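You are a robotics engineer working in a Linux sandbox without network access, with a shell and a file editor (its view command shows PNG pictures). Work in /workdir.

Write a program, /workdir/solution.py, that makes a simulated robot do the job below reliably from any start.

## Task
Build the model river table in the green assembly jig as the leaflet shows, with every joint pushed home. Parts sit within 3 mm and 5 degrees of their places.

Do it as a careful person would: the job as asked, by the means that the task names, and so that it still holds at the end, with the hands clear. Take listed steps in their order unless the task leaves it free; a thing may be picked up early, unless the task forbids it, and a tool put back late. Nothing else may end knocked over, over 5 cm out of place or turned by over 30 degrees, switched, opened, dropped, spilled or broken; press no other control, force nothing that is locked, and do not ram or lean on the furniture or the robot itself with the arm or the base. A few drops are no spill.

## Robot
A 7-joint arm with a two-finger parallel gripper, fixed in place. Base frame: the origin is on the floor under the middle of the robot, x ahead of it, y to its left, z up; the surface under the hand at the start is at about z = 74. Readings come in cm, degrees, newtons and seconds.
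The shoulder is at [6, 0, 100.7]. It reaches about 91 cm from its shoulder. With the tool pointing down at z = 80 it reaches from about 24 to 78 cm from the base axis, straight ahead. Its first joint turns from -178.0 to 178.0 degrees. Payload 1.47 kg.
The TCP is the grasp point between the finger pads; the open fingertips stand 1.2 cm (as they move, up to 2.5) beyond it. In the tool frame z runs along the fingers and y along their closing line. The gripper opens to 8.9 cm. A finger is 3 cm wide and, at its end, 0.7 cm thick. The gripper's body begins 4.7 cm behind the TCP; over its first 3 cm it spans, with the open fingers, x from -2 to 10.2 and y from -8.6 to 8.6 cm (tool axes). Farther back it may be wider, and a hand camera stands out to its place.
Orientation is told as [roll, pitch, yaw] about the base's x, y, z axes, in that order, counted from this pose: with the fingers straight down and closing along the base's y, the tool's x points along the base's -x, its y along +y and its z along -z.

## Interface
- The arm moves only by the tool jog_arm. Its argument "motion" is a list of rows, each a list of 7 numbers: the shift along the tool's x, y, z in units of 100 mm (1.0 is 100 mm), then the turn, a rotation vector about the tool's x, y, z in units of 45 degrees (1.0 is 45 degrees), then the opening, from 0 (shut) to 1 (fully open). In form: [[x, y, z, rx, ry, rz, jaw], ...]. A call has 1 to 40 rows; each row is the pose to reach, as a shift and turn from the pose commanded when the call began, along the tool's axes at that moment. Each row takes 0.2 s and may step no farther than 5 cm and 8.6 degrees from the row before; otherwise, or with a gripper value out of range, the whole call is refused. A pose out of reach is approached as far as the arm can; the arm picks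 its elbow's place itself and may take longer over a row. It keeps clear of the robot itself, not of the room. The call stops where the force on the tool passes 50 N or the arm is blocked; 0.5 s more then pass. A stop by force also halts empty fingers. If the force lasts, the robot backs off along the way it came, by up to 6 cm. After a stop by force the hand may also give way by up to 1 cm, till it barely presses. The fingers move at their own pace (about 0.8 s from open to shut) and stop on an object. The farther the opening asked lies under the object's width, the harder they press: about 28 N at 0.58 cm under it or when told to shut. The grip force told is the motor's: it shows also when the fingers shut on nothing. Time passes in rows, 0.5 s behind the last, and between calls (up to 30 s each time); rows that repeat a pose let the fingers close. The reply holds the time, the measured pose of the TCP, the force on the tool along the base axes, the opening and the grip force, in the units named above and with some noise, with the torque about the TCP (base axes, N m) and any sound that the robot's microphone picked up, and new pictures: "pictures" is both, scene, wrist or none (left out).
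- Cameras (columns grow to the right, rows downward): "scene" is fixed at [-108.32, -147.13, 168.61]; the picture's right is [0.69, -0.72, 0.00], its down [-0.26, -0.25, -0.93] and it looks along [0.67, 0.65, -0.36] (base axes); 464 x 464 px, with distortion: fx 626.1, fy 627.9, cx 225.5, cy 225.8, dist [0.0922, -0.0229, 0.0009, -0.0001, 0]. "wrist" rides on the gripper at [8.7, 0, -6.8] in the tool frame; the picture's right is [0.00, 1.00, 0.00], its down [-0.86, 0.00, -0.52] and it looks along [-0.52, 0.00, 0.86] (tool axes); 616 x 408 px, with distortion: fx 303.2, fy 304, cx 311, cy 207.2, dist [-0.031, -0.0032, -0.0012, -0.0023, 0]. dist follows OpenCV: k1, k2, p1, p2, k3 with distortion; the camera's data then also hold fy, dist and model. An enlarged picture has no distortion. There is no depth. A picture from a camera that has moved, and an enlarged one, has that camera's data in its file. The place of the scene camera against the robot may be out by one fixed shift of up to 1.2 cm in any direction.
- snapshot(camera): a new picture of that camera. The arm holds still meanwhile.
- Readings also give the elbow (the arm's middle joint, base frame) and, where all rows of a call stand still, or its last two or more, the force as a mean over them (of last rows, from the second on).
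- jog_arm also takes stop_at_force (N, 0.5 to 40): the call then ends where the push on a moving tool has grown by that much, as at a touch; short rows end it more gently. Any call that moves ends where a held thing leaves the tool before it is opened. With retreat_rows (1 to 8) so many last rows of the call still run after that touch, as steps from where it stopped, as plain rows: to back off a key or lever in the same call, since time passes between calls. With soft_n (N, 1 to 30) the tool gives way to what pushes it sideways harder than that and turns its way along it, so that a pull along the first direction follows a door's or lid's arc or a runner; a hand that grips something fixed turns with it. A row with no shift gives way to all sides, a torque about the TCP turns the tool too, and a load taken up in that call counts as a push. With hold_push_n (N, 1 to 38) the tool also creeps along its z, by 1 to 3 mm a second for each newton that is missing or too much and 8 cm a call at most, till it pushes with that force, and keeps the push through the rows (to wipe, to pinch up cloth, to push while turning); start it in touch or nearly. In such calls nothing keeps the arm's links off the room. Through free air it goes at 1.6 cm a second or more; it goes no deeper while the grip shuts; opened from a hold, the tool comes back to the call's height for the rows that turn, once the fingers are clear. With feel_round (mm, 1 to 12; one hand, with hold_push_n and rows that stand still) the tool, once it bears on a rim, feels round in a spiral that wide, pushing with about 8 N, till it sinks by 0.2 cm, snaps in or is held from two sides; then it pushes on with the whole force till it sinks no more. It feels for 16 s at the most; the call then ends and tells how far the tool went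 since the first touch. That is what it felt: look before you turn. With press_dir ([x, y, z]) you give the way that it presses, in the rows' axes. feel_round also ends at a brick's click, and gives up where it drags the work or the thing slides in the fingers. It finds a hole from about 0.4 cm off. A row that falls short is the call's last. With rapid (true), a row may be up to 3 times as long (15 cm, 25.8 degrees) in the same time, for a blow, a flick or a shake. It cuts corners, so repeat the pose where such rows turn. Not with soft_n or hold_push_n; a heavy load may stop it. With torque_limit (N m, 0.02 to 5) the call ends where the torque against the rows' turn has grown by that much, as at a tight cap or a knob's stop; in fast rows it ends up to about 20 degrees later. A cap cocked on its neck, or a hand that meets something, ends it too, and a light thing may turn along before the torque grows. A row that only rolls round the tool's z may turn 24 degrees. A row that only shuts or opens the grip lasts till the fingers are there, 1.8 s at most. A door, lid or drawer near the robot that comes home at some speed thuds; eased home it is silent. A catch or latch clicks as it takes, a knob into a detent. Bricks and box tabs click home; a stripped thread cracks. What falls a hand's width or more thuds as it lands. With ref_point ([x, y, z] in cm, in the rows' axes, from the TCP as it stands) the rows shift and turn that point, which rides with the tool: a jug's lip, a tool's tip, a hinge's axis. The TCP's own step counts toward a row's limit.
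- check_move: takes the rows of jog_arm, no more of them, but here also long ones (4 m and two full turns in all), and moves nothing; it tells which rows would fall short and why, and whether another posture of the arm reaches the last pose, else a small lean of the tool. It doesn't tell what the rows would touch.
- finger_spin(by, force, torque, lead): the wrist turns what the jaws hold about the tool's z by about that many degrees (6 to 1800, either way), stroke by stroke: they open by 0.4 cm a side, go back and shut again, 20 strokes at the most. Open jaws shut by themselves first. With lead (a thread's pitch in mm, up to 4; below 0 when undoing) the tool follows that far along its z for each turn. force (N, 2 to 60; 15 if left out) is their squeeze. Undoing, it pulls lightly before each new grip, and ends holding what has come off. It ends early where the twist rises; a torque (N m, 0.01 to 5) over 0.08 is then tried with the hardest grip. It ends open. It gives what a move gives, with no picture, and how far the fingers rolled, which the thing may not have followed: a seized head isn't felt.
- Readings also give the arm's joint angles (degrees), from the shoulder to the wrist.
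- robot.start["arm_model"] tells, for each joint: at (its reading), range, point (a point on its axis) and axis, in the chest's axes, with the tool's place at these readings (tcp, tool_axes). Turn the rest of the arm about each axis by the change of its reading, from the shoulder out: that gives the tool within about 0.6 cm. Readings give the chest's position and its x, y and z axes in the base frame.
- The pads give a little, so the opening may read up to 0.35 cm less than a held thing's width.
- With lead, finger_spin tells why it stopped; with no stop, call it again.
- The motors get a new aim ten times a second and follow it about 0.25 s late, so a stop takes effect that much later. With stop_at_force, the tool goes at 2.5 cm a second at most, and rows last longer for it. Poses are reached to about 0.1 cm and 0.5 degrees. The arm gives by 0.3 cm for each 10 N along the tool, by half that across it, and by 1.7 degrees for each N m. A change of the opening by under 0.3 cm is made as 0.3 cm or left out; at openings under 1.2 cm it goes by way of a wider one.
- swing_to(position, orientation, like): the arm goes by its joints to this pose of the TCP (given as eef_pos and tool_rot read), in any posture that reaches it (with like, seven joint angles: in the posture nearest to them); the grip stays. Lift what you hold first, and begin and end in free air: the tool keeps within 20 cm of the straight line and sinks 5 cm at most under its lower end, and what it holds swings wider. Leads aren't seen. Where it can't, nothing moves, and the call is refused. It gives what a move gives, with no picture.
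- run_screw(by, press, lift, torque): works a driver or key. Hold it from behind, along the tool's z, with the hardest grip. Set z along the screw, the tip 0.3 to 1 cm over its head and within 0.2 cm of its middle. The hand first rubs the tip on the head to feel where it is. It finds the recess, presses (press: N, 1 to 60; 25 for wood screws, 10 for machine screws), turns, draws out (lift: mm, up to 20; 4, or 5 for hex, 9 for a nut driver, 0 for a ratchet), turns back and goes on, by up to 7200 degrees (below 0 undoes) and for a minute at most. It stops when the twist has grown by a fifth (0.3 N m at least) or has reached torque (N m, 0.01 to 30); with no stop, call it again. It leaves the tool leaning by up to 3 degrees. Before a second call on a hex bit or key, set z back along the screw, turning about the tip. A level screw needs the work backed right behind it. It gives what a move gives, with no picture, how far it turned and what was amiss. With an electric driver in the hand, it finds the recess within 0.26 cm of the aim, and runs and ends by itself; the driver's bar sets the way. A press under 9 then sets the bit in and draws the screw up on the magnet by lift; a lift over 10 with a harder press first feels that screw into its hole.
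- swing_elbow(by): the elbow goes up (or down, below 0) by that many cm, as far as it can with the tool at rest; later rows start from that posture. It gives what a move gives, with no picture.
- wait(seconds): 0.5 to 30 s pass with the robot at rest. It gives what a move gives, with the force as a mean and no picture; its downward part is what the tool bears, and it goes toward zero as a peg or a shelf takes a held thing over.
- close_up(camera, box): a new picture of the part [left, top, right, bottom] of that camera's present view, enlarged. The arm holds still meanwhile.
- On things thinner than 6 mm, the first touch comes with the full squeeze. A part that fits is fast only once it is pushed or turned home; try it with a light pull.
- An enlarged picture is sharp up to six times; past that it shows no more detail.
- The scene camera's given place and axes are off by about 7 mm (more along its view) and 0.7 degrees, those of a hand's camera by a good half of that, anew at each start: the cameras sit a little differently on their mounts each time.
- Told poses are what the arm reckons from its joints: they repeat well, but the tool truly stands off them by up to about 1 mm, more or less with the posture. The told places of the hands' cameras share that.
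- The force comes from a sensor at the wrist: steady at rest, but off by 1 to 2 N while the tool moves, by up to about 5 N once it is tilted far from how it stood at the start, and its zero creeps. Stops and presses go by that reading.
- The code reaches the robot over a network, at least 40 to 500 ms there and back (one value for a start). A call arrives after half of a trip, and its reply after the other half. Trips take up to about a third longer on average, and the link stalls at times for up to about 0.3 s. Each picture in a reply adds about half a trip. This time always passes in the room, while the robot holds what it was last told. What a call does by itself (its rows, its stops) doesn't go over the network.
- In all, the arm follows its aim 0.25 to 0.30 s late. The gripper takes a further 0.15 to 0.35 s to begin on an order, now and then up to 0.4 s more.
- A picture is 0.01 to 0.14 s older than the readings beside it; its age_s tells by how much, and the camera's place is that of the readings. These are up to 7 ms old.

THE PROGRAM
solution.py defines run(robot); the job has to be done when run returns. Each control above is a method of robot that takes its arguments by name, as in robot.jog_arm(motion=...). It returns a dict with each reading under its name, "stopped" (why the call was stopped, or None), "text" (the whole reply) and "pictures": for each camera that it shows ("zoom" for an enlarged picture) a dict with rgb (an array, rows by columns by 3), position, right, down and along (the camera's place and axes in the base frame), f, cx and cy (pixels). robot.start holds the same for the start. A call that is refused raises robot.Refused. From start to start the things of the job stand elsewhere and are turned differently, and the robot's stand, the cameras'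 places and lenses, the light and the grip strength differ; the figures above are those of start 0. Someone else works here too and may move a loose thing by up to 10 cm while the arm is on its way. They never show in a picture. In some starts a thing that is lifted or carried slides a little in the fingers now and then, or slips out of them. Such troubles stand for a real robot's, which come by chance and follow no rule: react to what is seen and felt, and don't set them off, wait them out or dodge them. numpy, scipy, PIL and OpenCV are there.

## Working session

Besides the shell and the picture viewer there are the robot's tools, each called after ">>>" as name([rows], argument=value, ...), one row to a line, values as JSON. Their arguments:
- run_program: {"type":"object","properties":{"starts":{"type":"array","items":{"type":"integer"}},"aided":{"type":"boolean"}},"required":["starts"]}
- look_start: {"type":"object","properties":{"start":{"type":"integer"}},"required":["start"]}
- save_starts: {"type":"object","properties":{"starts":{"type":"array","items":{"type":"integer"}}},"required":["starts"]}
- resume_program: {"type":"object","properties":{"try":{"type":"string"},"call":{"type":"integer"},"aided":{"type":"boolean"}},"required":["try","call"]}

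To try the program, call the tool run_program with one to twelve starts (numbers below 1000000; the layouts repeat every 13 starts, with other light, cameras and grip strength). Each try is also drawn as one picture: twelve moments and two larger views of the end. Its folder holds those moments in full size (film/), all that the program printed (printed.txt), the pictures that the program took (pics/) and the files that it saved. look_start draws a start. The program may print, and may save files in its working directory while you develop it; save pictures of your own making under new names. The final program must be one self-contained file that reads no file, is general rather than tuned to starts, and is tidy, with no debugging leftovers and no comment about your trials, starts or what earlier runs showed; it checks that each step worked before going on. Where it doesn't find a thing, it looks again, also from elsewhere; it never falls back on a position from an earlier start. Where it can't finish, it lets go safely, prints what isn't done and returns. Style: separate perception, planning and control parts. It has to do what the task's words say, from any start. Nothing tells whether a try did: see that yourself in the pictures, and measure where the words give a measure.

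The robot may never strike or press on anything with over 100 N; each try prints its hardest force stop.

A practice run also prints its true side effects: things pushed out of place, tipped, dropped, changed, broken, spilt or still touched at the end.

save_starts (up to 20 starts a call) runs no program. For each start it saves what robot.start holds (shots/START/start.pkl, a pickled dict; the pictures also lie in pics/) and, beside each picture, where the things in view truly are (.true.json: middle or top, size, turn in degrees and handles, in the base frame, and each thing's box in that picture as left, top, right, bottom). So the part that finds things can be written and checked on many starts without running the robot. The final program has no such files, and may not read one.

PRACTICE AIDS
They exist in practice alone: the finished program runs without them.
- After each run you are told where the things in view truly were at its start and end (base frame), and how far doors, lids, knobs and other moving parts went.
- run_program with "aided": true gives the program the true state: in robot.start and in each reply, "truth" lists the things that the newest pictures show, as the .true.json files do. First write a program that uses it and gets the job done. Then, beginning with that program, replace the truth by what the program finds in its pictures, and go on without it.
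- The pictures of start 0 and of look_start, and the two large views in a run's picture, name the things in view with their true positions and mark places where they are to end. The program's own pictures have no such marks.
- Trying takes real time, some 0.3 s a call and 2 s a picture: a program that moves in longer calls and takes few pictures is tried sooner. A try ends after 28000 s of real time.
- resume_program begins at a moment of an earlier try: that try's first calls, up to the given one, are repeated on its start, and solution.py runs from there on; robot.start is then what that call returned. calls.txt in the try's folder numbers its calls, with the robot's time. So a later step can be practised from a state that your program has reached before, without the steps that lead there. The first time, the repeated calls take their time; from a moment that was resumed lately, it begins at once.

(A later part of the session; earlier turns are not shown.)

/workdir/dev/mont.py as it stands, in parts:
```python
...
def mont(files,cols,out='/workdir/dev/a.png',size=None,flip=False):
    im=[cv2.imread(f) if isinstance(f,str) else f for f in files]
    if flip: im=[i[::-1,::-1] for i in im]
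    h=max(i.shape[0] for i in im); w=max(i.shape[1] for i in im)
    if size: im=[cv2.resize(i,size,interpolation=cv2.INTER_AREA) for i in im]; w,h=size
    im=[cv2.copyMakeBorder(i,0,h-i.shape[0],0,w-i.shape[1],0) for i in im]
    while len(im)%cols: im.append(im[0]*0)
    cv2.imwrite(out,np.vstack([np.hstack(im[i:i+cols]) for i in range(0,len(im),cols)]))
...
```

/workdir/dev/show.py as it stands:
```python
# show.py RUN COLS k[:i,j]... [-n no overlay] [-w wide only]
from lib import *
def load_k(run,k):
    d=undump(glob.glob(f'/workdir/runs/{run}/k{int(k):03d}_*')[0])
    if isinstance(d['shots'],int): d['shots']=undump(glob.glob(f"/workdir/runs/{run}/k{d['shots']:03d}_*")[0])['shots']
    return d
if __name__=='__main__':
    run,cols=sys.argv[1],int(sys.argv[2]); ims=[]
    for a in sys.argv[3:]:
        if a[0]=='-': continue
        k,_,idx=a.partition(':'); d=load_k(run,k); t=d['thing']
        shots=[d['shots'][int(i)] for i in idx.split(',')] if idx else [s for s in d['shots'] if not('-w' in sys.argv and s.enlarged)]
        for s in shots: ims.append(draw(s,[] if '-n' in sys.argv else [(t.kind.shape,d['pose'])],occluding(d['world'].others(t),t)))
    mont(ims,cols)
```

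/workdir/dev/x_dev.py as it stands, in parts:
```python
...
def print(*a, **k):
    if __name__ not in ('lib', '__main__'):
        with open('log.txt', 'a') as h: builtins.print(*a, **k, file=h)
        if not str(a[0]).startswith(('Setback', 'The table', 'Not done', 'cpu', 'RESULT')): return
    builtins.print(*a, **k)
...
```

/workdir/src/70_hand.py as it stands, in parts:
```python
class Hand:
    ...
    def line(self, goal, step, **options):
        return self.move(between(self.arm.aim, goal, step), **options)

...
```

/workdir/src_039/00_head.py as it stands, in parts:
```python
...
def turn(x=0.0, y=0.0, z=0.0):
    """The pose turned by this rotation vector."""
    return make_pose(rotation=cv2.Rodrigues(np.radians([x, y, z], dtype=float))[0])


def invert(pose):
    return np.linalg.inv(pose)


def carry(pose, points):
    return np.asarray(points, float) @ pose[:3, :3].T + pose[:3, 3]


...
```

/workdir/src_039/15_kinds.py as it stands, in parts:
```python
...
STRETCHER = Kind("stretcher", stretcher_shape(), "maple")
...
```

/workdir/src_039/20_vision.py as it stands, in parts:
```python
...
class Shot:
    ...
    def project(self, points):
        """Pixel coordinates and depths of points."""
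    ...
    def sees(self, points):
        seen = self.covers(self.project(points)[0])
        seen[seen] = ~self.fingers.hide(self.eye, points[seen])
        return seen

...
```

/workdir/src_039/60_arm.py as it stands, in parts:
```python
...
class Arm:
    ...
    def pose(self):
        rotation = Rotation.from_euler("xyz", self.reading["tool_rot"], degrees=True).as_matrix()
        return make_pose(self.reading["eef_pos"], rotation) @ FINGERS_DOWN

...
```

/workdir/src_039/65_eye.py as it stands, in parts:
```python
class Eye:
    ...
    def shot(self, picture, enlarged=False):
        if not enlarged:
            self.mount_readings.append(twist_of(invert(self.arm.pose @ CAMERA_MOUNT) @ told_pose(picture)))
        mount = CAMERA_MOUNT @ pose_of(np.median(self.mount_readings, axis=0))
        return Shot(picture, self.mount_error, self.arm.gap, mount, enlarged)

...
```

```bash
cd /workdir/dev; cat > rect.py <<'E'
from show import *
def rect(shot,pose,xs,ys,z,res=0.01):
    X,Y=np.meshgrid(np.arange(*xs,res),np.arange(*ys,res)); P=carry(pose,np.c_[X.ravel(),Y.ravel(),np.full(X.size,z)])
    px=shot.project(P)[0].reshape(*X.shape,2).astype(np.float32)
    im=cv2.remap(np.ascontiguousarray(shot.rgb[...,::-1]),px[...,0],px[...,1],cv2.INTER_CUBIC)
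    for v in np.arange(np.ceil(xs[0]*2)/2,xs[1],0.5): cv2.line(im,(int((v-xs[0])/res),0),(int((v-xs[0])/res),12+12*(v%1==0)),(0,255,0))
    return im
if __name__=='__main__':
    ims=[]
    for run,k in [('040_start52',48),('040_start52',96),('040_start52',137),('040_start53',48),('040_start51',45),('040_start50',86)]:
        d=load_k(run,k); st=[t for t in d['world'].things if t.kind is STRETCHER][0]
        s=d['shots'][1]; pose=st.pose
        if carry(invert(pose),d['thing'].middle)[0]<0: pose=pose@turn(z=180)
        im=rect(s,pose,(8.5,13.5),(-1.5,1.5),2.2); cv2.putText(im,f'{run} {k}',(5,290),0,0.6,(0,255,255)); ims.append(im)
    mont(ims,3)
E
python3 rect.py
```

```text
(no output)
```

View /workdir/dev/a.png

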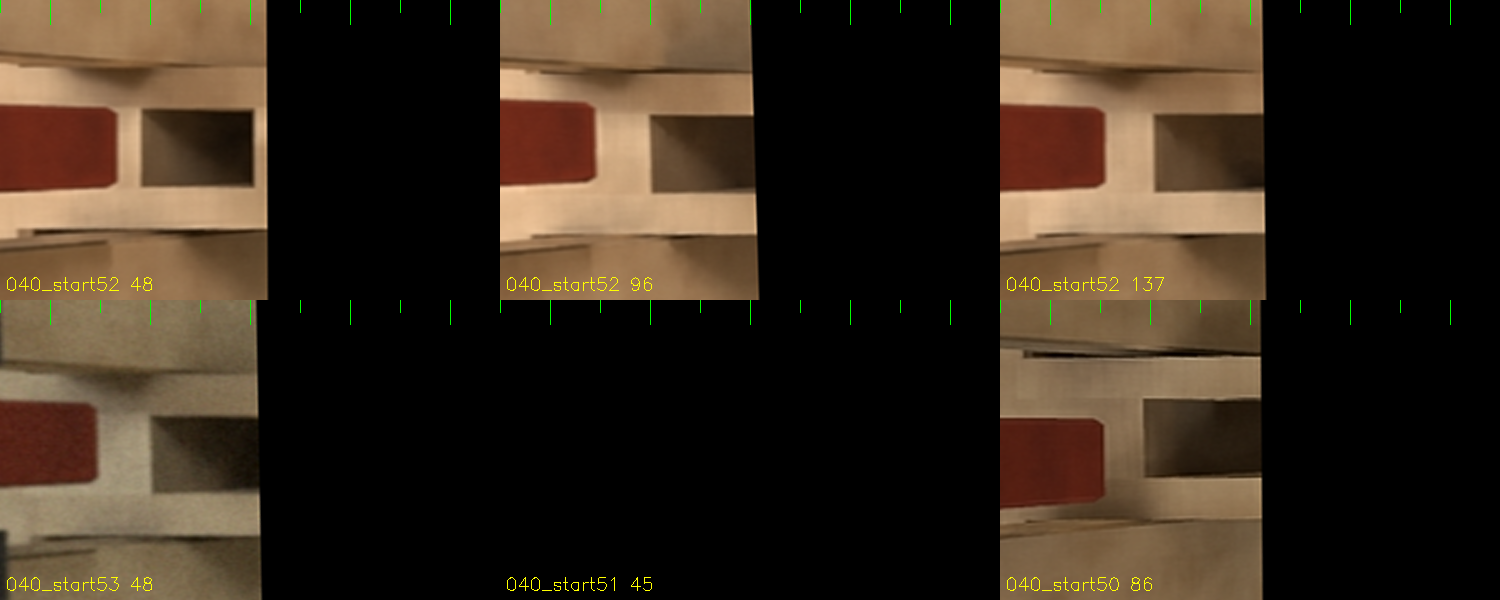

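```bash
cd /workdir/dev; cat > rect2.py <<'E'
from rect import *
ims=[]
for run,k in [('040_start52',36),('040_start52',119),('040_start52',39),('040_start52',122),('040_start53',36)]:
    d=load_k(run,k); print(run,k,d['thing'].kind.name,len(d['shots']))
    for half in (0,180):
        pose=d['pose']@turn(z=half); c=carry(pose,[(10.05,0,2.2),(11.5,0,2.2)])
        ss=[s for s in d['shots'] if s.sees(c).all()]
        if not ss: ims.append(np.zeros((300,500,3),np.uint8)); continue
        s=max(ss,key=lambda s:s.focal[0]/np.linalg.norm(s.eye-c[0]))
        im=rect(s,pose,(9,14),(-1.5,1.5),2.2); cv2.putText(im,f'{run} {k} {s.enlarged}',(5,290),0,0.6,(0,255,255)); ims.append(im)
mont(ims,4)
E
python3 rect2.py
```

```text
040_start52 36 stretcher 4
040_start52 119 stretcher 4
040_start52 39 stretcher 8
040_start52 122 stretcher 8
040_start53 36 stretcher 12
```

View /workdir/dev/a.png

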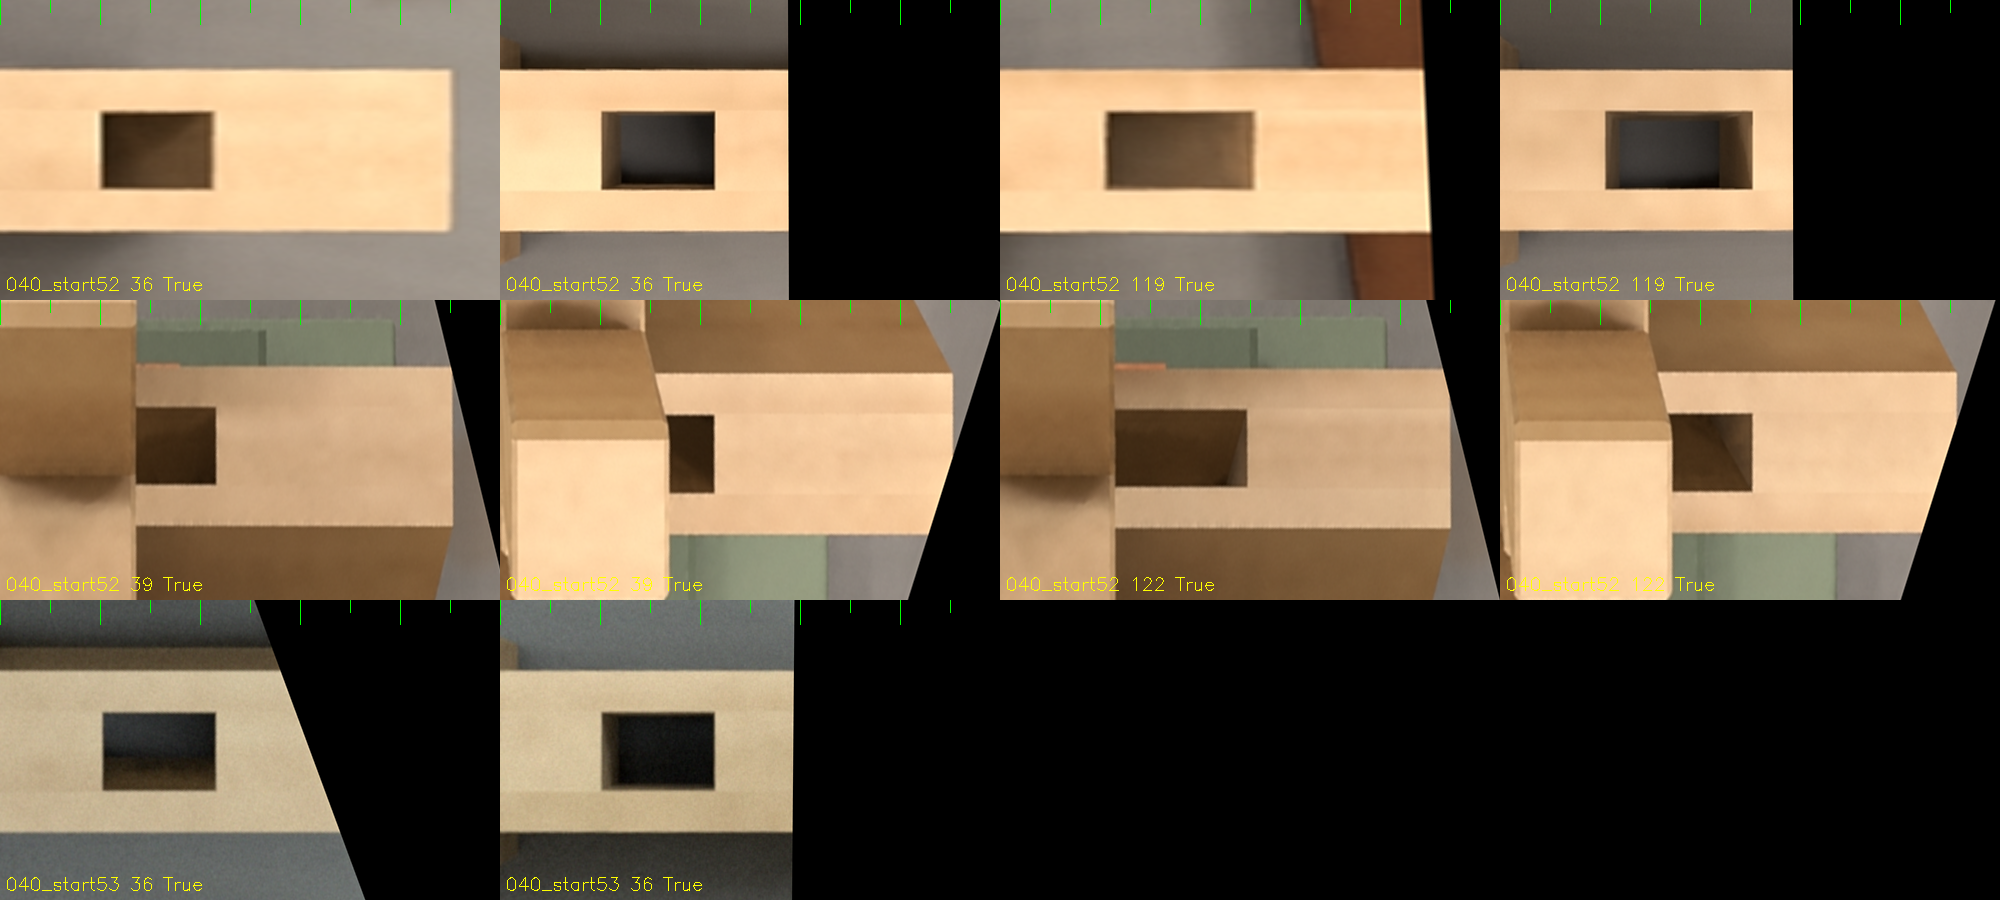

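```bash
cd /workdir; grep -n "inspect\|Setback\|====\|doubt\|pressed\|search\|found" runs/040_start50/log.txt | cut -c1-150 | sed -n '22,175p' | grep -v "inspect foot"
```

```text
151:[k45] inspect leg [ 0.04 -0.04 -0.1  -0.29  0.11  0.25] 0.65 0.54 240.0 0.01
153:==== step 5 stretcher t 974.3
163:[k49] inspect stretcher [-0.03 -0.14 -0.05 -0.94  0.42 -0.21] 0.91 0.33 201.2 0.02
168:[k53] inspect leg [0.07 0.03 0.12 0.27 0.16 0.09] 0.53 0.28 220.0 0.01
169:[k54] inspect leg [-0.14 -0.15 -0.05 -0.2  -0.12  0.63] 0.55 0.19 210.0 0.01
170:[k55] inspect stretcher [-0.04 -0.07  0.08 -1.27 -0.49  0.4 ] 0.48 0.25 260.0 0.02
172:pressed 0.13 -0.26 [-0.9, 0.1, 3.4]
173:[k57] inspect stretcher [-0.02 -0.16 -0.08 -1.1   0.43 -0.19] 0.87 0.28 204.6 0.03
175:==== step 6 wedge t 1165.5
181:Setback: row 1 steps farther than a row can; nothing moved.
216:[k61] search wedge 6 [np.float32(0.45)] [0.66 0.36 0.34 0.33 0.3  0.3  0.3  0.26]
217:[k62] found [ 57.07 -30.14  77.55  -0.1    0.02 -93.29] [ 0. -0.  1.] 0.62 0.32
222:[k66] inspect leg [ 0.16  0.04  0.11  0.23 -0.09 -0.06] 0.59 0.35 231.0 0.01
223:[k67] inspect leg [-0.17 -0.15 -0.03 -0.07  0.18  0.15] 0.56 0.17 224.0 0.01
224:[k68] inspect stretcher [-0.05 -0.04  0.06 -0.72 -0.48  0.49] 0.54 0.3 277.6 0.01
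226:==== step 6 wedge t 1348.6
235:doubt wedge [ 0.06  0.13  0.44 -0.03 -0.99  0.11] 0.65 0.54 25.0 [0.03 0.03 0.03 0.8  0.87 1.05]
236:[k72] inspect wedge [ 0.05 -0.04  0.46  0.2   1.06 -0.33] 0.73 0.54 50.3 0.03
237:pressed 0.46 -0.36 [-0.1, 0.2, 0.0]
238:[k73] inspect wedge [-0.03 -0.15  0.17  0.14  1.18 -0.41] 0.62 0.36 24.0 0.03
239:pressed 0.17 -0.05 [0.1, 0.4, -0.2]
240:[k74] inspect wedge [-0.03 -0.16  0.12 -0.89  0.96 -0.3 ] 0.65 0.32 25.1 0.03
245:[k78] inspect leg [ 0.16  0.04  0.11  0.25 -0.12 -0.04] 0.57 0.31 257.0 0.01
246:[k79] inspect leg [ 0.05 -0.05  0.02 -0.32 -0.06 -0.11] 0.52 0.33 162.0 0.01
247:[k80] inspect stretcher [ 0.1  -0.04  0.07 -0.77 -0.45  0.49] 0.51 0.33 260.0 0.01
248:doubt wedge [ 0.25 -0.02  0.32 -1.17 -3.92 -2.6 ] 0.54 0.35 28.5 [0.03 0.03 0.03 0.87 0.91 1.54]
249:[k81] inspect wedge [-0.05 -0.06  0.18  0.22  1.09 -0.6 ] 0.51 0.18 56.5 0.02
251:pressed 0.17 -0.11 [0.0, 0.0, -0.6]
252:[k83] inspect wedge [-0.02 -0.17  0.1   0.08  1.34 -0.52] 0.66 0.28 24.6 0.03
254:==== step 7 wedge t 1677.6
329:Setback: the wedge does not go into its joint.
338:[k104] inspect leg [0.06 0.05 0.13 0.29 0.18 0.07] 0.51 0.26 261.6 0.01
339:[k105] inspect leg [ 0.06 -0.01  0.04 -0.35  0.23 -0.18] 0.53 0.29 157.8 0.01
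340:[k106] inspect stretcher [ 0.03 -0.04  0.05 -0.5  -0.69  0.35] 0.51 0.27 251.6 0.02
341:[k107] inspect wedge [-0.11 -0.15  0.03 -1.77  0.09 -3.35] 0.49 0.2 30.4 0.03
342:[k108] inspect stretcher [ 0.14 -0.09 -0.02 -1.    0.22 -0.42] 0.94 0.78 197.8 0.02
344:==== step 7 wedge t 2104.8
358:doubt wedge [ 0.17 -0.01  0.51  0.48 -0.03 -0.05] 0.6 0.35 27.0 [0.03 0.04 0.03 0.89 0.85 1.14]
359:[k113] inspect wedge [ 0.09 -0.09  0.53 -0.48  0.32 -0.19] 0.63 0.36 50.0 0.03
360:pressed 0.53 -0.46 [0.3, -0.1, -0.6]
361:[k114] inspect wedge [ 0.15 -0.06  0.21 -1.04  0.9  -0.39] 0.6 0.39 24.9 0.04
362:pressed 0.22 -0.12 [0.2, 0.0, -0.6]
363:[k115] inspect wedge [ 0.14 -0.07  0.2  -1.35  1.35 -0.46] 0.62 0.37 24.7 0.04
368:[k119] inspect leg [ 0.08  0.03  0.12  0.07 -0.41 -0.26] 0.58 0.4 228.4 0.01
369:[k120] inspect leg [-0.06 -0.16 -0.03 -0.19 -0.06  0.41] 0.55 0.2 213.6 0.01
370:[k121] inspect stretcher [ 0.13 -0.16 -0.04  0.27 -0.06 -0.05] 0.53 0.31 245.4 0.01
371:[k122] inspect wedge [ 0.02 -0.07 -0.29 -0.28 -0.01 -2.9 ] 0.54 0.32 25.7 0.03
372:[k123] inspect wedge [ 0.13 -0.13  0.1   0.43  0.42  1.5 ] 0.58 0.24 22.1 0.03
376:==== step 8 bearer t 2400.1
386:[k129] inspect bearer [ 0.04 -0.08 -0.09  0.01  0.43 -0.51] 0.58 0.44 355.4 0.01
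388:==== step 9 bearer t 2474.0
397:[k133] inspect bearer [ 0.05 -0.    0.03  0.22 -1.24 -0.19] 0.78 0.52 374.4 0.01
402:[k137] inspect leg [ 0.07  0.04  0.12  0.01  0.27 -0.52] 0.57 0.33 140.2 0.01
403:[k138] inspect leg [-0.05 -0.16 -0.03  0.   -0.13 -0.02] 0.61 0.22 105.8 0.01
404:[k139] inspect stretcher [ 0.15 -0.05  0.06  0.99 -0.93  0.74] 0.54 0.31 197.4 0.01
405:[k140] inspect wedge [ 0.02 -0.05 -0.29 -0.22  0.19 -2.34] 0.87 0.81 14.6 0.03
406:[k141] inspect wedge [ 0.04 -0.2   0.04  0.01  0.49  1.3 ] 0.59 0.2 15.6 0.05
407:[k142] inspect bearer [ 0.14  0.04  0.09  0.21 -0.37 -0.12] 0.55 0.33 331.6 0.01
408:[k143] inspect bearer [ 0.03 -0.11  0.01 -0.13 -0.8  -0.41] 0.6 0.3 409.0 0.01
409:pressed 0.15 -0.29 [-1.2, 0.0, 3.3]
410:[k144] inspect stretcher [ 0.12 -0.08  0.   -0.97 -0.02  0.03] 0.94 0.82 146.4 0.02
412:==== step 10 walnut half t 2646.0
421:[k148] inspect walnut half [ 0.24 -0.12 -0.04 -0.41 -0.43  0.32] 0.54 0.31 363.0 0.02
422:[k149] inspect bearer [ 0.1   0.03  0.12  0.17 -0.86 -0.28] 0.51 0.37 401.4 0.01
423:[k150] inspect bearer [ 0.07 -0.09  0.   -0.21 -0.2  -0.59] 0.55 0.28 348.4 0.01
425:==== step 11 walnut half t 2738.3
434:[k154] inspect walnut half [ 0.02 -0.21 -0.09  0.8   0.06 -0.09] 0.47 0.28 513.0 0.01
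435:[k155] inspect bearer [ 0.09  0.06  0.08  0.43 -0.26  0.77] 0.45 0.25 170.0 0.01
436:[k156] inspect bearer [ 0.1  -0.   -0.01 -0.21 -0.65 -0.26] 0.54 0.37 194.4 0.01
438:==== step 12 river t 2843.7
446:[k160] inspect river [ 0.31 -0.03 -0.02 -0.32 -0.14 -0.12] 0.96 0.89 134.25 0.01
451:doubt leg [-0.21 -0.23  0.78 -0.75  0.83 -1.03] 0.89 0.72 9.4 [0.19 0.26 0.25 2.99 2.29 1.42]
452:[k164] inspect leg [-0.06 -0.09 -0.16 -0.19 -0.16  0.77] 0.78 0.56 107.4 0.01
453:doubt leg [ 0.06 -0.1  -0.03 -0.04  0.05 -1.18] 0.59 0.34 10.2 [0.06 0.08 0.15 1.24 1.08 0.75]
454:[k165] inspect leg [-0.    0.19  0.11  0.42 -0.33 -0.34] 0.72 0.51 98.6 0.02
455:[k166] inspect stretcher [ 0.02 -0.11  0.17 -0.6   0.3  -0.55] 0.95 0.71 18.0 0.03
456:doubt wedge [-0.02  0.06 -0.29  0.08 -0.19 -2.35] 0.0 0.0 0.0 [0.15 0.15 0.15 1.5  1.5  1.5 ]
457:[k167] inspect wedge [-0.25 -0.16 -0.51  1.2   0.36  1.57] 0.65 0.25 23.6 0.03
458:doubt wedge [ 0.02 -0.2   0.04  0.09  0.49  1.3 ] 0.0 0.0 0.0 [0.15 0.15 0.15 1.5  1.5  1.5 ]
459:[k168] inspect wedge [ 0.04  0.12  0.22 -1.04  1.31  0.98] 0.59 0.32 26.9 0.03
460:[k169] inspect bearer [ 0.22  0.05  0.12  0.35  0.02 -0.19] 0.54 0.32 100.6 0.03
461:[k170] inspect bearer [ 0.13 -0.08 -0.08 -0.22 -0.07 -0.12] 0.57 0.3 47.0 0.04
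462:[k171] inspect walnut half [ 0.16 -0.05  0.02 -1.12 -0.42  0.29] 0.7 0.44 298.75 0.02
463:[k172] inspect walnut half [ 0.07 -0.12 -0.05 -0.73 -0.05 -0.03] 0.54 0.36 276.25 0.01
464:[k173] inspect river [ 0.4   0.1   0.06 -0.01 -0.12 -0.26] 0.77 0.54 213.25 0.03
465:doubt foot [-0.02  0.04 -0.    0.21  1.15 -0.74] 0.77 0.57 9.0 [0.04 0.06 0.13 1.31 1.18 0.7 ]
467:doubt stretcher [-0.18 -0.68  6.89 -7.89 -2.45  3.25] 0.4 0.1 98.0 [0.05 0.05 0.06 0.79 0.45 0.39]
468:[k175] inspect stretcher [ 0.11 -0.44  0.23  0.52 -0.73 -2.07] 0.54 0.28 172.2 0.04
469:doubt stretcher [-0.55 -0.5   6.71 -4.85  4.57 -4.1 ] 0.37 0.06 70.0 [0.06 0.09 0.1  0.9  0.79 0.63]
470:[k176] inspect stretcher [ 0.15 -0.6   0.27  0.31 -0.67 -1.97] 0.48 0.16 164.8 0.04
471:doubt stretcher [-0.44  0.29  7.15 -6.19  1.83  1.28] 0.37 0.08 96.4 [0.05 0.07 0.08 0.89 0.52 0.42]
472:[k177] inspect stretcher [ 0.15 -0.68  0.33  0.23 -0.82 -2.35] 0.46 0.11 167.2 0.04
473:Setback: the stretcher is not in its seat.
482:[k178] search stretcher 6 [np.float32(0.47)] [0.53 0.52 0.52 0.51 0.47 0.43 0.31 0.31]
483:[k179] found [  58.36    1.35   75.57 -118.91 -118.38   15.82] [ 0.01 -0.27 -0.96] 0.31 0.03
493:[k180] search stretcher 6 [np.float32(0.5)] [0.23 0.23 0.22 0.82 0.  ]
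502:[k181] search stretcher 6 [np.float32(0.47)] [0.35 0.32 0.27 0.2  0.18 0.18 0.17 0.13]
511:[k182] search stretcher 6 [np.float32(0.47)] [0.28 0.25 0.25 0.22 0.22 0.21 0.21 0.21]
517:[k183] search stretcher 6 [np.float32(0.51)] [0.38 0.83 0.82 0.19 0.19 0.15 0.15 0.15]
524:[k184] search stretcher 6 [np.float32(0.41)] [0.42 0.39 0.39 0.39 0.39 0.33 0.32 0.31]
525:[k185] found [ 45.08   3.63  90.82  13.36 -13.35 -84.74] [0.01 0.3  0.96] 0.62 0.19
535:[k186] search stretcher 6 [np.float32(0.49)] [0.38 0.32 0.26 0.21 0.19 0.16 0.16 0.13]
536:Setback: the stretcher is nowhere to be seen.
545:[k187] search stretcher 6 [np.float32(0.48)] [0.54 0.53 0.52 0.5  0.5  0.48 0.48 0.46]
546:[k188] found [ 57.76   3.23  74.94  57.01 -58.89 -73.93] [0.03 0.97 0.26] 0.36 0.02
556:[k189] search stretcher 6 [np.float32(0.5)] [0.36 0.31 0.24 0.21 0.19 0.19 0.79 0.38]
565:[k190] search stretcher 6 [np.float32(0.47)] [0.22 0.19 0.84 0.  ]
574:[k191] search stretcher 6 [np.float32(0.48)] [0.31 0.24 0.24 0.23 0.22 0.21 0.21 0.21]
580:[k192] search stretcher 6 [np.float32(0.5)] [0.35 0.34 0.3  0.29 0.78 0.26 0.8  0.2 ]
590:[k193] search bearer 6 [np.float32(0.49)] [0.52 0.47 0.39 0.36 0.35 0.35 0.35 0.34]
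591:[k194] found [  70.06   -9.84   74.78  108.31 -105.01  -34.54] [-0.01  0.59 -0.81] 0.47 0.08
592:[k195] search stretcher 6 [np.float32(0.49)] [0.49 0.49 0.47 0.45 0.44 0.38 0.14 0.  ]
593:[k196] found [ 58.19   2.13  75.28 -13.07  11.07 -88.93] [ 0.02 -0.27  0.96] 0.33 0.02
600:[k197] search bearer 6 [np.float32(0.55)] [0.46 0.37 0.35 0.35 0.43 0.31 0.31 0.3 ]
601:[k198] found [ 25.49  34.01  81.14 123.44 123.88   1.06] [-0.05  0.07 -1.  ] 0.16 0.0
602:[k199] search stretcher 6 [np.float32(0.41)] [0.39 0.39 0.38 0.37 0.37 0.36 0.36 0.36]
603:Setback: the stretcher is nowhere to be seen.
610:[k200] search bearer 6 [np.float32(0.52)] [0.43 0.42 0.42 0.38 0.37 0.34 0.34 0.34]
611:[k201] found [ 69.7  -10.46  75.41 -88.12 -88.76  58.96] [-0.05 -0.9  -0.43] 0.5 0.06
612:[k202] search stretcher 6 [np.float32(0.46)] [0.43 0.42 0.4  0.39 0.39 0.39 0.39 0.38]
613:[k203] found [ 57.94   4.66  75.6   64.48 -63.52 -74.04] [-0.02  0.99  0.13] 0.27 0.04
615:[k204] search bearer 6 [np.float32(0.44)] [0.38 0.36 0.35 0.32 0.31 0.3  0.29 0.24]
616:[k205] search stretcher 6 [np.float32(0.14)] [0.22 0.22 0.22 0.21 0.21 0.21 0.2  0.19]
620:[k206] search bearer 6 [np.float32(0.39)] [0.58 0.52 0.43 0.41 0.35 0.34 0.32 0.31]
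621:[k207] found [50.76 -6.4  87.74  0.17 -0.04 -1.04] [0. 0. 1.] 0.72 0.39
622:[k208] search stretcher 6 [np.float32(0.47)] [0.36 0.36 0.8  0.79 0.25 0.24 0.18 0.18]
631:[k209] search stretcher 6 [np.float32(0.47)] [0.57 0.56 0.56 0.54 0.54 0.53 0.52 0.49]
632:[k210] found [  57.06    3.42   74.4   115.17 -114.99  -22.24] [ 0.    0.38 -0.93] 0.3 0.07
```

```bash
cd /workdir; awk '/DROPPED leg/{f=1} f' runs/040_start57/log.txt | cut -c1-170 | grep -v "inspect\|^stopped" | head -60; sed -n 330,658p src/45_plan.py
```

```text
RESULT DROPPED leg at [65.51 14.52 85.95]
Setback: the leg slipped out of the fingers.
[c423]
loose bearer 0.78 0.72 859.4 0.1
loose slotted block 0.92 0.77 485.1 0.09
loose bearer 0.65 0.38 868.8 0.13
loose wedge 0.79 0.62 96.8 0.11
loose wedge 0.77 0.59 98.0 0.11
[k28] search leg 6 [np.float32(0.96)] [0.79 0.35 0.13 0.13 0.12 0.12 0.11 0.11]
[k29] found [  65.99    8.24   76.84   16.79 -137.46  102.13] [ 0.23 -0.93 -0.29] 0.77 0.63
[c476]
[c507]
==== relocate leg t 756.0
[k34] sight leg [ 0.   -0.04 -0.04 -0.04 -0.02 -0.09] 0.85 0.66
clasp 33.16 7.2 [-0.24  0.36 -0.9 ] [-0.07 -1.94  2.87]
at grip leg 33.16 7.2 True [ 0.05  0.02 -0.02 -0.04 -0.04 -0.16] 0.68 0.5 [ 0.01  0.02 -0.02 -0.32 -0.06  0.11]
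shut 5.61 5.6 22.8 [1.5, -0.1, 1.1]
[k35] hold [-0.06  0.13 -0.   -0.2   0.01 -0.31] 0.73 0.61
spot None
[k36] hold [-0.02 -0.01  0.01 -0.08  0.    0.05] 0.76 0.61
[c536]
==== relocate leg t 801.5
[k37] sight leg [-0.03  0.   -0.01 -0.04  0.03  0.04] 0.85 0.62
clasp 33.16 7.2 [-0.24  0.36 -0.9 ] [-0.07 -1.94  2.87]
at grip leg 33.16 7.2 True [ 0.01  0.02 -0.02  0.2   0.12  0.06] 0.67 0.49 [-0.    0.04 -0.03 -0.27 -0.06  0.17]
shut 5.61 5.6 21.8 [1.2, -0.1, 0.7]
[k38] hold [-0.03  0.07  0.   -0.12 -0.02  0.25] 0.75 0.57
spot None
[k39] hold [-0.02  0.    0.01 -0.04 -0.01  0.02] 0.77 0.59
[c565]
==== relocate leg t 838.3
[k40] sight leg [-0.03 -0.    0.05  0.15 -0.23  0.03] 0.86 0.7
clasp 33.16 7.2 [-0.24  0.36 -0.9 ] [-0.07 -1.94  2.87]
at grip leg 33.16 7.2 True [ 0.05  0.02 -0.01  0.11  0.17  0.29] 0.74 0.55 [ 0.03  0.05 -0.03 -0.29 -0.05  0.24]
shut 5.61 5.6 21.6 [1.2, 0.1, 0.9]
[k41] hold [-0.01  0.07  0.   -0.09 -0.02  0.29] 0.73 0.5
spot None
[k42] hold [-0.02  0.01  0.01 -0.   -0.02  0.03] 0.76 0.52
[c595]
==== relocate leg t 876.6
[k43] sight leg [-0.01  0.01  0.07  0.18 -0.11  0.04] 0.85 0.68
clasp 33.16 7.2 [-0.24  0.36 -0.9 ] [-0.07 -1.94  2.88]
at grip leg 33.16 7.2 True [ 0.04 -0.02 -0.05  0.05  0.02  0.16] 0.7 0.54 [ 0.02  0.05 -0.03 -0.26 -0.11  0.41]
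shut 5.61 5.6 21.9 [1.2, 0.3, 0.9]
[k44] hold [-0.01  0.04  0.01 -0.05 -0.02  0.13] 0.74 0.54
spot None
[k45] hold [-0.01  0.01  0.01  0.01 -0.02  0.03] 0.73 0.55
[c625]
==== relocate leg t 914.3
[k46] sight leg [-0.08  0.01 -0.01  0.06  0.23  0.16] 0.84 0.64
clasp 33.16 7.2 [-0.23  0.36 -0.9 ] [-0.07 -1.94  2.88]
at grip leg 33.16 7.2 True [ 0.03  0.01 -0.01  0.13 -0.04 -0.06] 0.68 0.48 [ 0.02  0.01  0.01 -0.3  -0.06  0.07]
shut 5.61 5.6 21.7 [1.0, 0.1, 0.8]
[k47] hold [-0.04  0.07  0.   -0.13 -0.01  0.26] 0.77 0.61
spot None
[k48] hold [-0.01  0.    0.01 -0.05 -0.01  0.02] 0.76 0.61
[c655]
==== relocate leg t 952.7
[k49] sight leg [-0.06  0.01  0.02  0.18 -0.08  0.11] 0.86 0.61
clasp 33.16 7.2 [-0.23  0.36 -0.9 ] [-0.07 -1.94  2.89]
    skews, rolls = ((0, -12, 12, -24, 24, -36, 36), (0, -8, 8, -16, 16)) if askew else ((0,), (0,))
    for handle in handles(kind):
        frame, width = pose @ handle.frame, handle.size[1]
        middle, across = frame[:3, 3], frame[:3, 1]
        if abs(across[2]) > 0.6:
            continue
        top = middle[2] + np.abs(frame[2, :3]) @ (handle.size[0], 0, handle.size[2]) / 2
        lever = np.linalg.norm(np.cross(middle - centre, across))
        for half, skew, roll in itertools.product((0, 180), skews, rolls):
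            square = turn(z=heading(across) - 90) @ turn(x=np.degrees(np.arcsin(across[2]))) @ turn(z=half)
            closing = turn(z=skew) @ square @ turn(x=roll)
            settling = back @ shift(*middle) @ closing @ invert(square) @ shift(*-middle) @ pose
            tops = top + square[2, 1] * np.array([-width, width]) / 2
            for lean in (0, -12, 12, -22, 22, -32, 32, -42, 42, -48, 48, -52, 52):
                attitude = closing @ turn(y=lean)
                reached = rests(kind, back @ square @ turn(y=lean) @ FINGERS_DOWN)
                corners = carry(attitude, [[(x, y * width / 2, 0) for x in (-1.55, 1.55)] for y in (-1, 1)])
                contact = carry(attitude, (np.clip(lean / 20, -1, 1), 0, 0))
                tool = shift(*(middle - contact)[:2], (tops - corners[..., 2].min(1)).min()) @ attitude @ FINGERS_DOWN @ shift(z=-fingertip(width))
                for rank, depth in enumerate((1.9, 1.3, 0.98, 0.75, 0.48) if reached else ()):
                    cost = 30 * reached[0][0] + abs(lean) / 15 + abs(skew) / 10 + abs(roll) / 5 + lever / 3 + rank
                    yield Grip(cost, back @ shift(z=-depth) @ tool, width, settling)


def clasps(thing, askew=True):
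    """Ways to take a part only to move it: first those that get it nearest to upright, and of them the least askew."""
    found = list(clasps_from_above(thing.kind, thing.pose, askew))
    if thing.pose[2, 2] < 0.5 and thing.kind not in TALL_RESTS:
        found += [grip for grip in clasps_from_above(thing.kind, np.eye(4), False) if thing.pose[2] @ grip.tool[:, 2] < -0.6]
    return sorted(found, key=lambda grip: grip.cost)


def has_failed(thing, grip):
    """Whether the fingers have two failures on record at much the same place, shutting the same way."""
    tip = thing.pose @ grip.tool @ shift(z=fingertip(grip.width))
    return 2 <= sum(np.linalg.norm(tip[:2, 3] - miss[:2, 3]) < 1.5 and tip[2, 3] > miss[2, 3] - 0.25 and abs(tip[:3, 1] @ miss[:3, 1]) > 0.9
                    for miss in thing.misses)


def load_boxes(kind, hold):
    """The room that a held part needs, in the tool's frame; a leg can sink far in the fingers without falling out."""
    load = kind.shape.boxes.at(hold)
    return Boxes.joined([load, load.at(shift(z=1.0))]) if kind is LEG else load


def lowest_point(boxes):
    return (boxes.centres[:, 2] - (np.abs(boxes.axes[:, 2]) * boxes.halves).sum(1)).min()


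def view_pose(point, distance, yaw, pitch):
    """The tool's pose from which the camera has the point a little above the picture's middle."""
    attitude = turn(z=yaw) @ turn(y=pitch) @ FINGERS_DOWN
    seen = carry(attitude @ CAMERA_MOUNT, distance * unit(np.array([0, -0.08, 1])))
    return shift(*(point - seen)) @ attitude


def backed(tool, distance):
    return tool @ shift(z=-distance)


class Planner:
    """Checks poses and ways for reach and for room."""
    LOW_THINGS = Boxes.spanning([[(-200, -200, 0), (200, 200, BENCH + 2.5)]])

    def __init__(self, kinematics, world):
        self.kinematics, self.world = kinematics, world

    def room(self, tool, gap, obstacles, load=None, joints=None):
        """The least gap between the obstacles and the arm with its load; below 0 if out of reach."""
        joints = self.kinematics.posture(tool) if joints is None else joints
        if joints is None:
            return -10.0
        carried = Boxes.joined([hand_boxes(gap)] + ([load] if load else []))
        return Boxes.joined([carried.at(tool), self.kinematics.forearm(joints)]).gap_to(obstacles)

    def opening(self, tool, width, obstacles, slacks, margin=0.08):
        """The widest opening with which the hand can come down to the pose, or leave it; or None."""
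        if self.room(tool, width, obstacles) < margin:
            return None
        for slack in slacks:
            gap = min(FULL_GAP, width + 2 * slack)
            if all(self.room(backed(tool, back), gap, obstacles) > margin for back in (0, 2, 4)):
                return gap
        return None

    def raised(self, tool, height, inward=0.0):
        """The pose at that height, drawn towards the shoulder as far as asked or as the reach needs."""
        radius, azimuth = self.kinematics.polar(tool)
        for pull in np.r_[inward + np.array([0, 1, 2, 4, 7, 11, 16]), -2, -4]:
            pose = turn(z=azimuth) @ shift(x=-min(pull, max(radius - 28, 0))) @ turn(z=-azimuth) @ tool
            pose[2, 3] = max(height, tool[2, 3])
            joints = self.kinematics.posture(pose)
            if joints is not None:
                return pose, joints
        return None

    def is_clear(self, start, end, gap, obstacles, load):
        """Whether the straight way keeps clear of the obstacles, or at least comes no nearer than its start."""
        margin = min(0.5, self.room(start, gap, obstacles, load) - 0.1)
        return all(self.room(pose, gap, obstacles, load) >= margin for pose in between(start, end, 1.0))

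    def overhead(self, pose):
        """An easy pose high over the bench, in the same direction from the shoulder."""
        azimuth = self.kinematics.polar(pose)[1]
        return shift(*self.kinematics.shoulder[:2]) @ turn(z=azimuth) @ shift(42, 0, BENCH + 42) @ turn(z=180) @ FINGERS_DOWN

    def way_down(self, goal, gap, obstacles, load=None, step=3.0):
        """A route to the goal from overhead, at the last along the fingers if need be; or None."""
        for pose in (backed(goal, distance) for distance in (0, 5, 10)):
            if self.is_clear(goal, pose, gap, obstacles, load) and (arch := self.arch(self.overhead(goal), pose, gap, obstacles, load, step)):
                return [self.overhead(goal)] + arch[0], arch[1] + between(pose, goal, 1.0)
        return None

    def route(self, start, goal, gap, obstacles, load=None, step=3.0):
        """Poses from the start to over the goal, and poses down to the goal; or None."""
        if direct := self.arch(start, goal, gap, obstacles, load, step):
            return direct
        forth = self.way_down(goal, gap, obstacles, load, step)
        back = forth and self.way_down(start, gap, obstacles, load, step)
        over = back and self.arch(back[0][0], forth[0][0], gap, obstacles, load, step)
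        return over and ((back[0] + back[1])[::-1] + over[0] + over[1] + forth[0], forth[1])

    def arch(self, start, goal, gap, obstacles, load, step):
        """A route straight up, across as low as there is room for, and straight down; a load is kept from the bench's edge."""
        lowest, underneath = min(start[2, 3], goal[2, 3]), Boxes.joined([obstacles, self.LOW_THINGS])
        shapes = itertools.product((0, 2, 4, 7, 10, 14, 19, 25, 32, 40), (0, 8, 18))
        for rise, inward in sorted(shapes, key=lambda shape: shape[0] + 2 * shape[1] * bool(load)):
            first, second = (self.raised(pose, lowest + rise, inward) for pose in (start, goal))
            if first is None or second is None:
                continue
            across = self.sweep(first[1], second[1], step)
            if (all(self.room(pose, gap, underneath, load, joints) >= 1.5 for pose, joints in across[::-1])
                    and self.is_clear(start, first[0], gap, obstacles, load) and self.is_clear(goal, second[0], gap, obstacles, load)):
                return (between(start, first[0], step) + [pose for pose, _ in across[1:-1]] + [second[0]],
                        between(second[0], goal, step))
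        return None

    def sweep(self, first, second, step):
        """Poses and joints on the even way between two postures, no step longer than asked."""
        count = int(np.abs(second - first).max() / 7) + 2
        while True:
            postures = np.linspace(first, second, count)
            poses = [self.kinematics.forward(joints)[0] for joints in postures]
            longest = np.max([np.divide(difference(a, b), (step, 7.5)) for a, b in zip(poses, poses[1:])])
            if longest <= 1:
                return list(zip(poses, postures))
            count = int(count * longest) + 1

    def viewpoint(self, point, distance, pitch, facing):
        """A view pose with room, looking as nearly as can be along the heading `facing`; or None."""
        obstacles = self.world.obstacles()
        for farther, offset in itertools.product((1, 1.3), (0, 20, -20, 45, -45, 70, -70)):
            pose = view_pose(point, distance * farther, facing + offset, pitch)
            if self.room(pose, FULL_GAP, obstacles) > 1.5:
                return pose
        return None

    def best_views(self, thing, count):
        """View poses from different sides, from which most of a part's edges can be seen."""
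        shape, obstacles, views = thing.kind.shape, self.world.obstacles(), []
        points, occluders = carry(thing.pose, shape.points[::3]), [(shape, thing.pose)] + occluding(self.world.others(), thing)
        for facing, pitch in itertools.product(range(0, 360, 20), (5, -12, -27, -42)):
            poses = (view_pose(thing.middle, distance + 0.4 * shape.size.max(), facing, pitch) for distance in (15, 21))
            pose = next((pose for pose in poses if self.room(pose, FULL_GAP, obstacles) > 1.5), None)
            if pose is not None:
                views.append((in_sight((pose @ CAMERA_MOUNT)[:3, 3], points, occluders).sum(), facing, pose))
        chosen = {}
        for _, facing, pose in sorted(views, key=lambda view: -view[0]):
            if len(chosen) < count and all(abs(wrap(facing - other)) > 55 for other in chosen):
                chosen[facing] = pose
        return list(chosen.values())

    def views_round(self, point, count):
        """View poses from well apart round a point, as steep as the reach allows; in the order in which the wrist turns."""
        obstacles, azimuth, chosen = self.world.obstacles(), self.kinematics.polar(shift(*point))[1], []
        for distance, pitch, facing in itertools.product((35, 25, 48), (22, -5, -20, -33), range(90, 450, 15)):
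            pose = view_pose(point, distance, azimuth + facing, pitch)
            apart = [difference(pose @ CAMERA_MOUNT, other @ CAMERA_MOUNT)[0] > distance / 2 - 1 for other in chosen]
            if len(chosen) < count and all(apart) and self.room(pose, FULL_GAP, obstacles) > 1.5:
                chosen.append(pose)
        return sorted(chosen, key=lambda pose: self.kinematics.posture(pose)[6])

    def can_fetch(self, thing, grip, opening, obstacles):
        """Whether the hand can come down to this grip, and then lift the part and carry it off."""
        tool, load = thing.pose @ grip.tool, load_boxes(thing.kind, invert(grip.shut))
        lifted = shift(z=2.0) @ tool
        return (self.is_clear(tool, lifted, grip.width, obstacles, load) and self.way_down(lifted, grip.width, obstacles, load)
                and self.way_down(backed(tool, 4), opening, Boxes.joined([obstacles, thing.boxes])))

    def choose_grip(self, thing, step):
        """A grip, its opening, and the seat, that leave room both where the part lies and where it goes."""
        obstacles = self.world.obstacles(thing)
        for grip in grips(thing.kind):
            tool = thing.pose @ grip.tool
            opening = tool[2, 2] < -0.6 and not has_failed(thing, grip) and self.opening(tool, grip.width, obstacles, (0.8, 0.5, 0.25))
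            seats = [seat for seat in self.world.seats(step) if opening and self.can_fit(step, seat, grip.tool, grip.width, obstacles)]
            if seats and self.can_fetch(thing, grip, opening, obstacles):
                return grip, opening, min(seats, key=lambda seat: abs(self.kinematics.posture(seat @ grip.tool)[6]))
        return None

    def can_fit(self, step, seat, tool, width, obstacles, margin=0.08):
        """Whether a part can be taken down to just over its seat and let go, with the tool at this pose in the part's frame."""
        last = shift(z=release_height(step, tool, width) + 0.2) @ seat @ tool
        return (self.opening(last, width, obstacles, (0.3,), margin) is not None
                and self.room(shift(z=step.hover) @ seat @ tool, width, obstacles) > margin)

    def choose_clasp(self, thing, choices=None):
        """A grip and its opening by which a part can be lifted and taken away."""
        shape, obstacles = thing.kind.shape, self.world.obstacles(thing)
        neighbours = Boxes.joined(other.boxes for other in self.world.others(thing))
        least, floor = min(0.3, thing.boxes.gap_to(neighbours) - 0.01), min(BENCH, carry(thing.pose, shape.vertices)[:, 2].min())
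        dead_ends = []
        for grip in clasps(thing) if choices is None else choices:
            tool, hand, load = thing.pose @ grip.tool, hand_boxes(grip.width), shape.boxes.at(invert(grip.shut))
            rest = on_bench(thing.kind, rests(thing.kind, grip.shut)[0][1], thing.middle)
            if (has_failed(thing, grip) or min(lowest_point(hand.at(tool)) - floor, lowest_point(hand.at(rest @ grip.shut)) - BENCH) < 0.2
                    or hand.at(tool).gap_to(obstacles) < 0.2 or hand_boxes(grip.width + 0.6).gap_to(load) < 0.03
                    or load.at(tool).gap_to(neighbours) < least or bite(thing.kind, grip.shut, grip.width) < 0.35
                    or self.room(tool, grip.width, obstacles) < 0.2):
                continue
            free = [gap for gap in np.arange(grip.width, FULL_GAP, 0.2) if hand_boxes(gap).at(tool).gap_to(thing.boxes) > 0.05]
            opening = free and self.opening(tool, free[0], obstacles, (0.6, 0.3))
            if opening and all(difference(tool, other)[1] > 9 for other in dead_ends):
                if self.can_fetch(thing, grip, opening, obstacles):
                    return grip, opening
                dead_ends.append(tool)
        return None

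    def can_take(self, thing):
        return bool(self.choose_grip(thing, self.world.last_step(thing.kind)) or self.choose_clasp(thing))

    def within(self, world):
        return Planner(self.kinematics, world)

    def hemmed_in(self):
        """A part beside the jig that can be moved now, but could not be taken for its step once the table has grown."""
        world = self.world
        for thing in world.parts():
            if thing.seat is None and thing.moves < 2 and thing.boxes.gap_to(world.jig.boxes, 10) < 10:
                later = self.within(world.before_fitting(thing))
                if not later.choose_grip(thing, world.last_step(thing.kind)) and self.choose_clasp(thing):
                    return thing
        return None

    def in_the_way(self, thing):
        """A loose part that can be moved and that, alone or with others nearer, keeps the hand from this one."""
        near = sorted((other for other in self.world.parts() if other.seat is None and other is not thing),
                      key=lambda other: other.boxes.gap_to(thing.boxes, 30))[:5]
        for count in range(1, len(near) + 1):
            if self.within(self.world.without(near[:count])).can_take(thing):
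                return next((other for other in near[:count][::-1] if self.choose_clasp(other)), None)
        return None

    def free_spots(self, thing, attitude, away_from):
        """Poses on the bench with room all round for a part in this attitude; the nearest first."""
        world, shoulder = self.world, self.kinematics.shoulder[:2]
        around = Boxes.joined([world.clutter] + [other.boxes for other in world.others(thing)] + [other.boxes.grown(20) for other in away_from])
        grid = np.array(list(itertools.product(np.arange(-65, 66, 2.5), repeat=2))) + shoulder
        radii = np.linalg.norm(grid - shoulder, axis=1)
        grid = grid[world.on_bench(grid) & (radii > 30) & (radii < 64)]
        grid = grid[np.argsort(np.linalg.norm(grid - thing.middle[:2], axis=1))]
        change = thing.pose @ invert(attitude)
        nearest = heading([change[0, 0] + change[1, 1], change[1, 0] - change[0, 1]])
        tall = np.ptp(carry(attitude, thing.kind.shape.vertices)[:, 2]) > 4
        for margin, point in itertools.product((10, 6, 3, 1.5)[0 if tall else 2:], grid):
            if Boxes.spanning([[(*point, BENCH), (*point, BENCH + 1)]]).gap_to(around, margin) >= margin:
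                for angle in (0, 30, -30, 60, -60, 90, -90, 135, -135, 180):
                    pose = on_bench(thing.kind, turn(z=nearest + angle) @ attitude, point)
                    boxes = thing.kind.shape.boxes.at(pose)
                    if world.on_bench(boxes.corners()).all() and boxes.gap_to(around, margin) >= margin:
                        yield pose

    def choose_spot(self, thing, hold, width, away_from=()):
        """A free place for the held part, where it can be taken for its step, or else be tipped further towards upright."""
        kind, world, held = thing.kind, self.world, Grip(0, invert(hold), width)
        obstacles = world.obstacles(thing)
        now, later = self.within(world.without([thing])), self.within(world.before_fitting(thing).without([thing]))
        for tips, attitude in rests(kind, held.tool):
            lying = Thing(kind, on_bench(kind, attitude, thing.middle))
            if lowest_point(hand_boxes(width).at(lying.pose @ held.tool)) < BENCH + 0.1:
                continue
            onward = [grip for grip in clasps(lying, askew=False) if rests(kind, grip.shut)[0][0] < tips]
            for placed in (Thing(kind, pose) for pose in self.free_spots(thing, attitude, away_from)):
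                opening = self.opening(placed.pose @ held.tool, width, obstacles, (0.9,))
                if (opening and (now.choose_clasp(placed, onward) if tips else later.choose_grip(placed, world.last_step(kind)))
                        and self.can_fetch(placed, held, opening, obstacles)):
                    return placed.pose
        return None

    def ways_out(self, thing):
        """Level shifts that give a loose part clearly more room and meet nothing on the way; the best first."""
        neighbours, found = Boxes.joined(other.boxes for other in self.world.others(thing)), []
        now = thing.boxes.gap_to(neighbours, 4)
        for angle in range(0, 360, 6):
            for length in range(1, 31):
                way = shift(*turn(z=angle)[:3, 0] * length)
                boxes = thing.boxes.at(way)
                room = boxes.gap_to(neighbours, 4)
                if room < min(now - 0.15, 0.2):
                    break
                if room > max(now, 0) + 0.7 and self.world.on_bench(boxes.corners(), 2).all():
                    found.append((room - 0.08 * length, way))
        return [way for _, way in sorted(found, key=lambda entry: -entry[0])]

    def choose_drag(self, thing):
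        """The pose in which the shut fingers touch the top of a loose part, and the shift that draws it clear; or None."""
        obstacles, tops = self.world.obstacles(thing), []
        for handle in handles(thing.kind):
            over = (thing.pose @ handle.frame)[:3, 3] + (0, 0, 40)
            tops.append(over - (0, 0, thing.boxes.first_hit(over, np.array([[0, 0, -1.0]]))[0]))
        tops = sorted((top for top in tops if top[2] > BENCH), key=lambda top: np.linalg.norm((top - thing.middle)[:2]))
        tools = [shift(*top) @ pinch(0, 0, 0, 0, yaw, lean) for lean in (0, -15, 15, -30, 30) for top in tops[:4] for yaw in range(0, 360, 30)]
        tools = [tool for tool in tools if self.room(tool, 0, obstacles) > 0.2]
        for way, tool in itertools.product(self.ways_out(thing)[:40], tools):
            if (all(self.room(pose, 0, obstacles) > 0.2 for pose in between(tool, way @ tool, 1.5)[::-1])
                    and all(self.way_down(shift(z=1.5) @ end, 0, obstacles) for end in (tool, way @ tool))):
                return tool, way
        return None

    def choose_press(self, thing, point):
        """The pose in which the shut fingers touch a fitted part at this point of its top; or None."""
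        obstacles, base = self.world.obstacles(thing), heading(thing.pose[:3, 0])
        for offset, lean, yaw in itertools.product((0, -0.6, 0.6, -1.2, 1.2, -1.7, 1.7), (0, -6, 6), (0, 180, 90, 270)):
            tool = shift(*point) @ turn(z=base + yaw) @ pinch(offset, 0, 0, 0, 0, lean)
            if all(self.room(shift(z=height) @ tool, 0, obstacles) > 0.03 for height in (0.1, 1.5, 3, 5)):
                return tool
        return None
```

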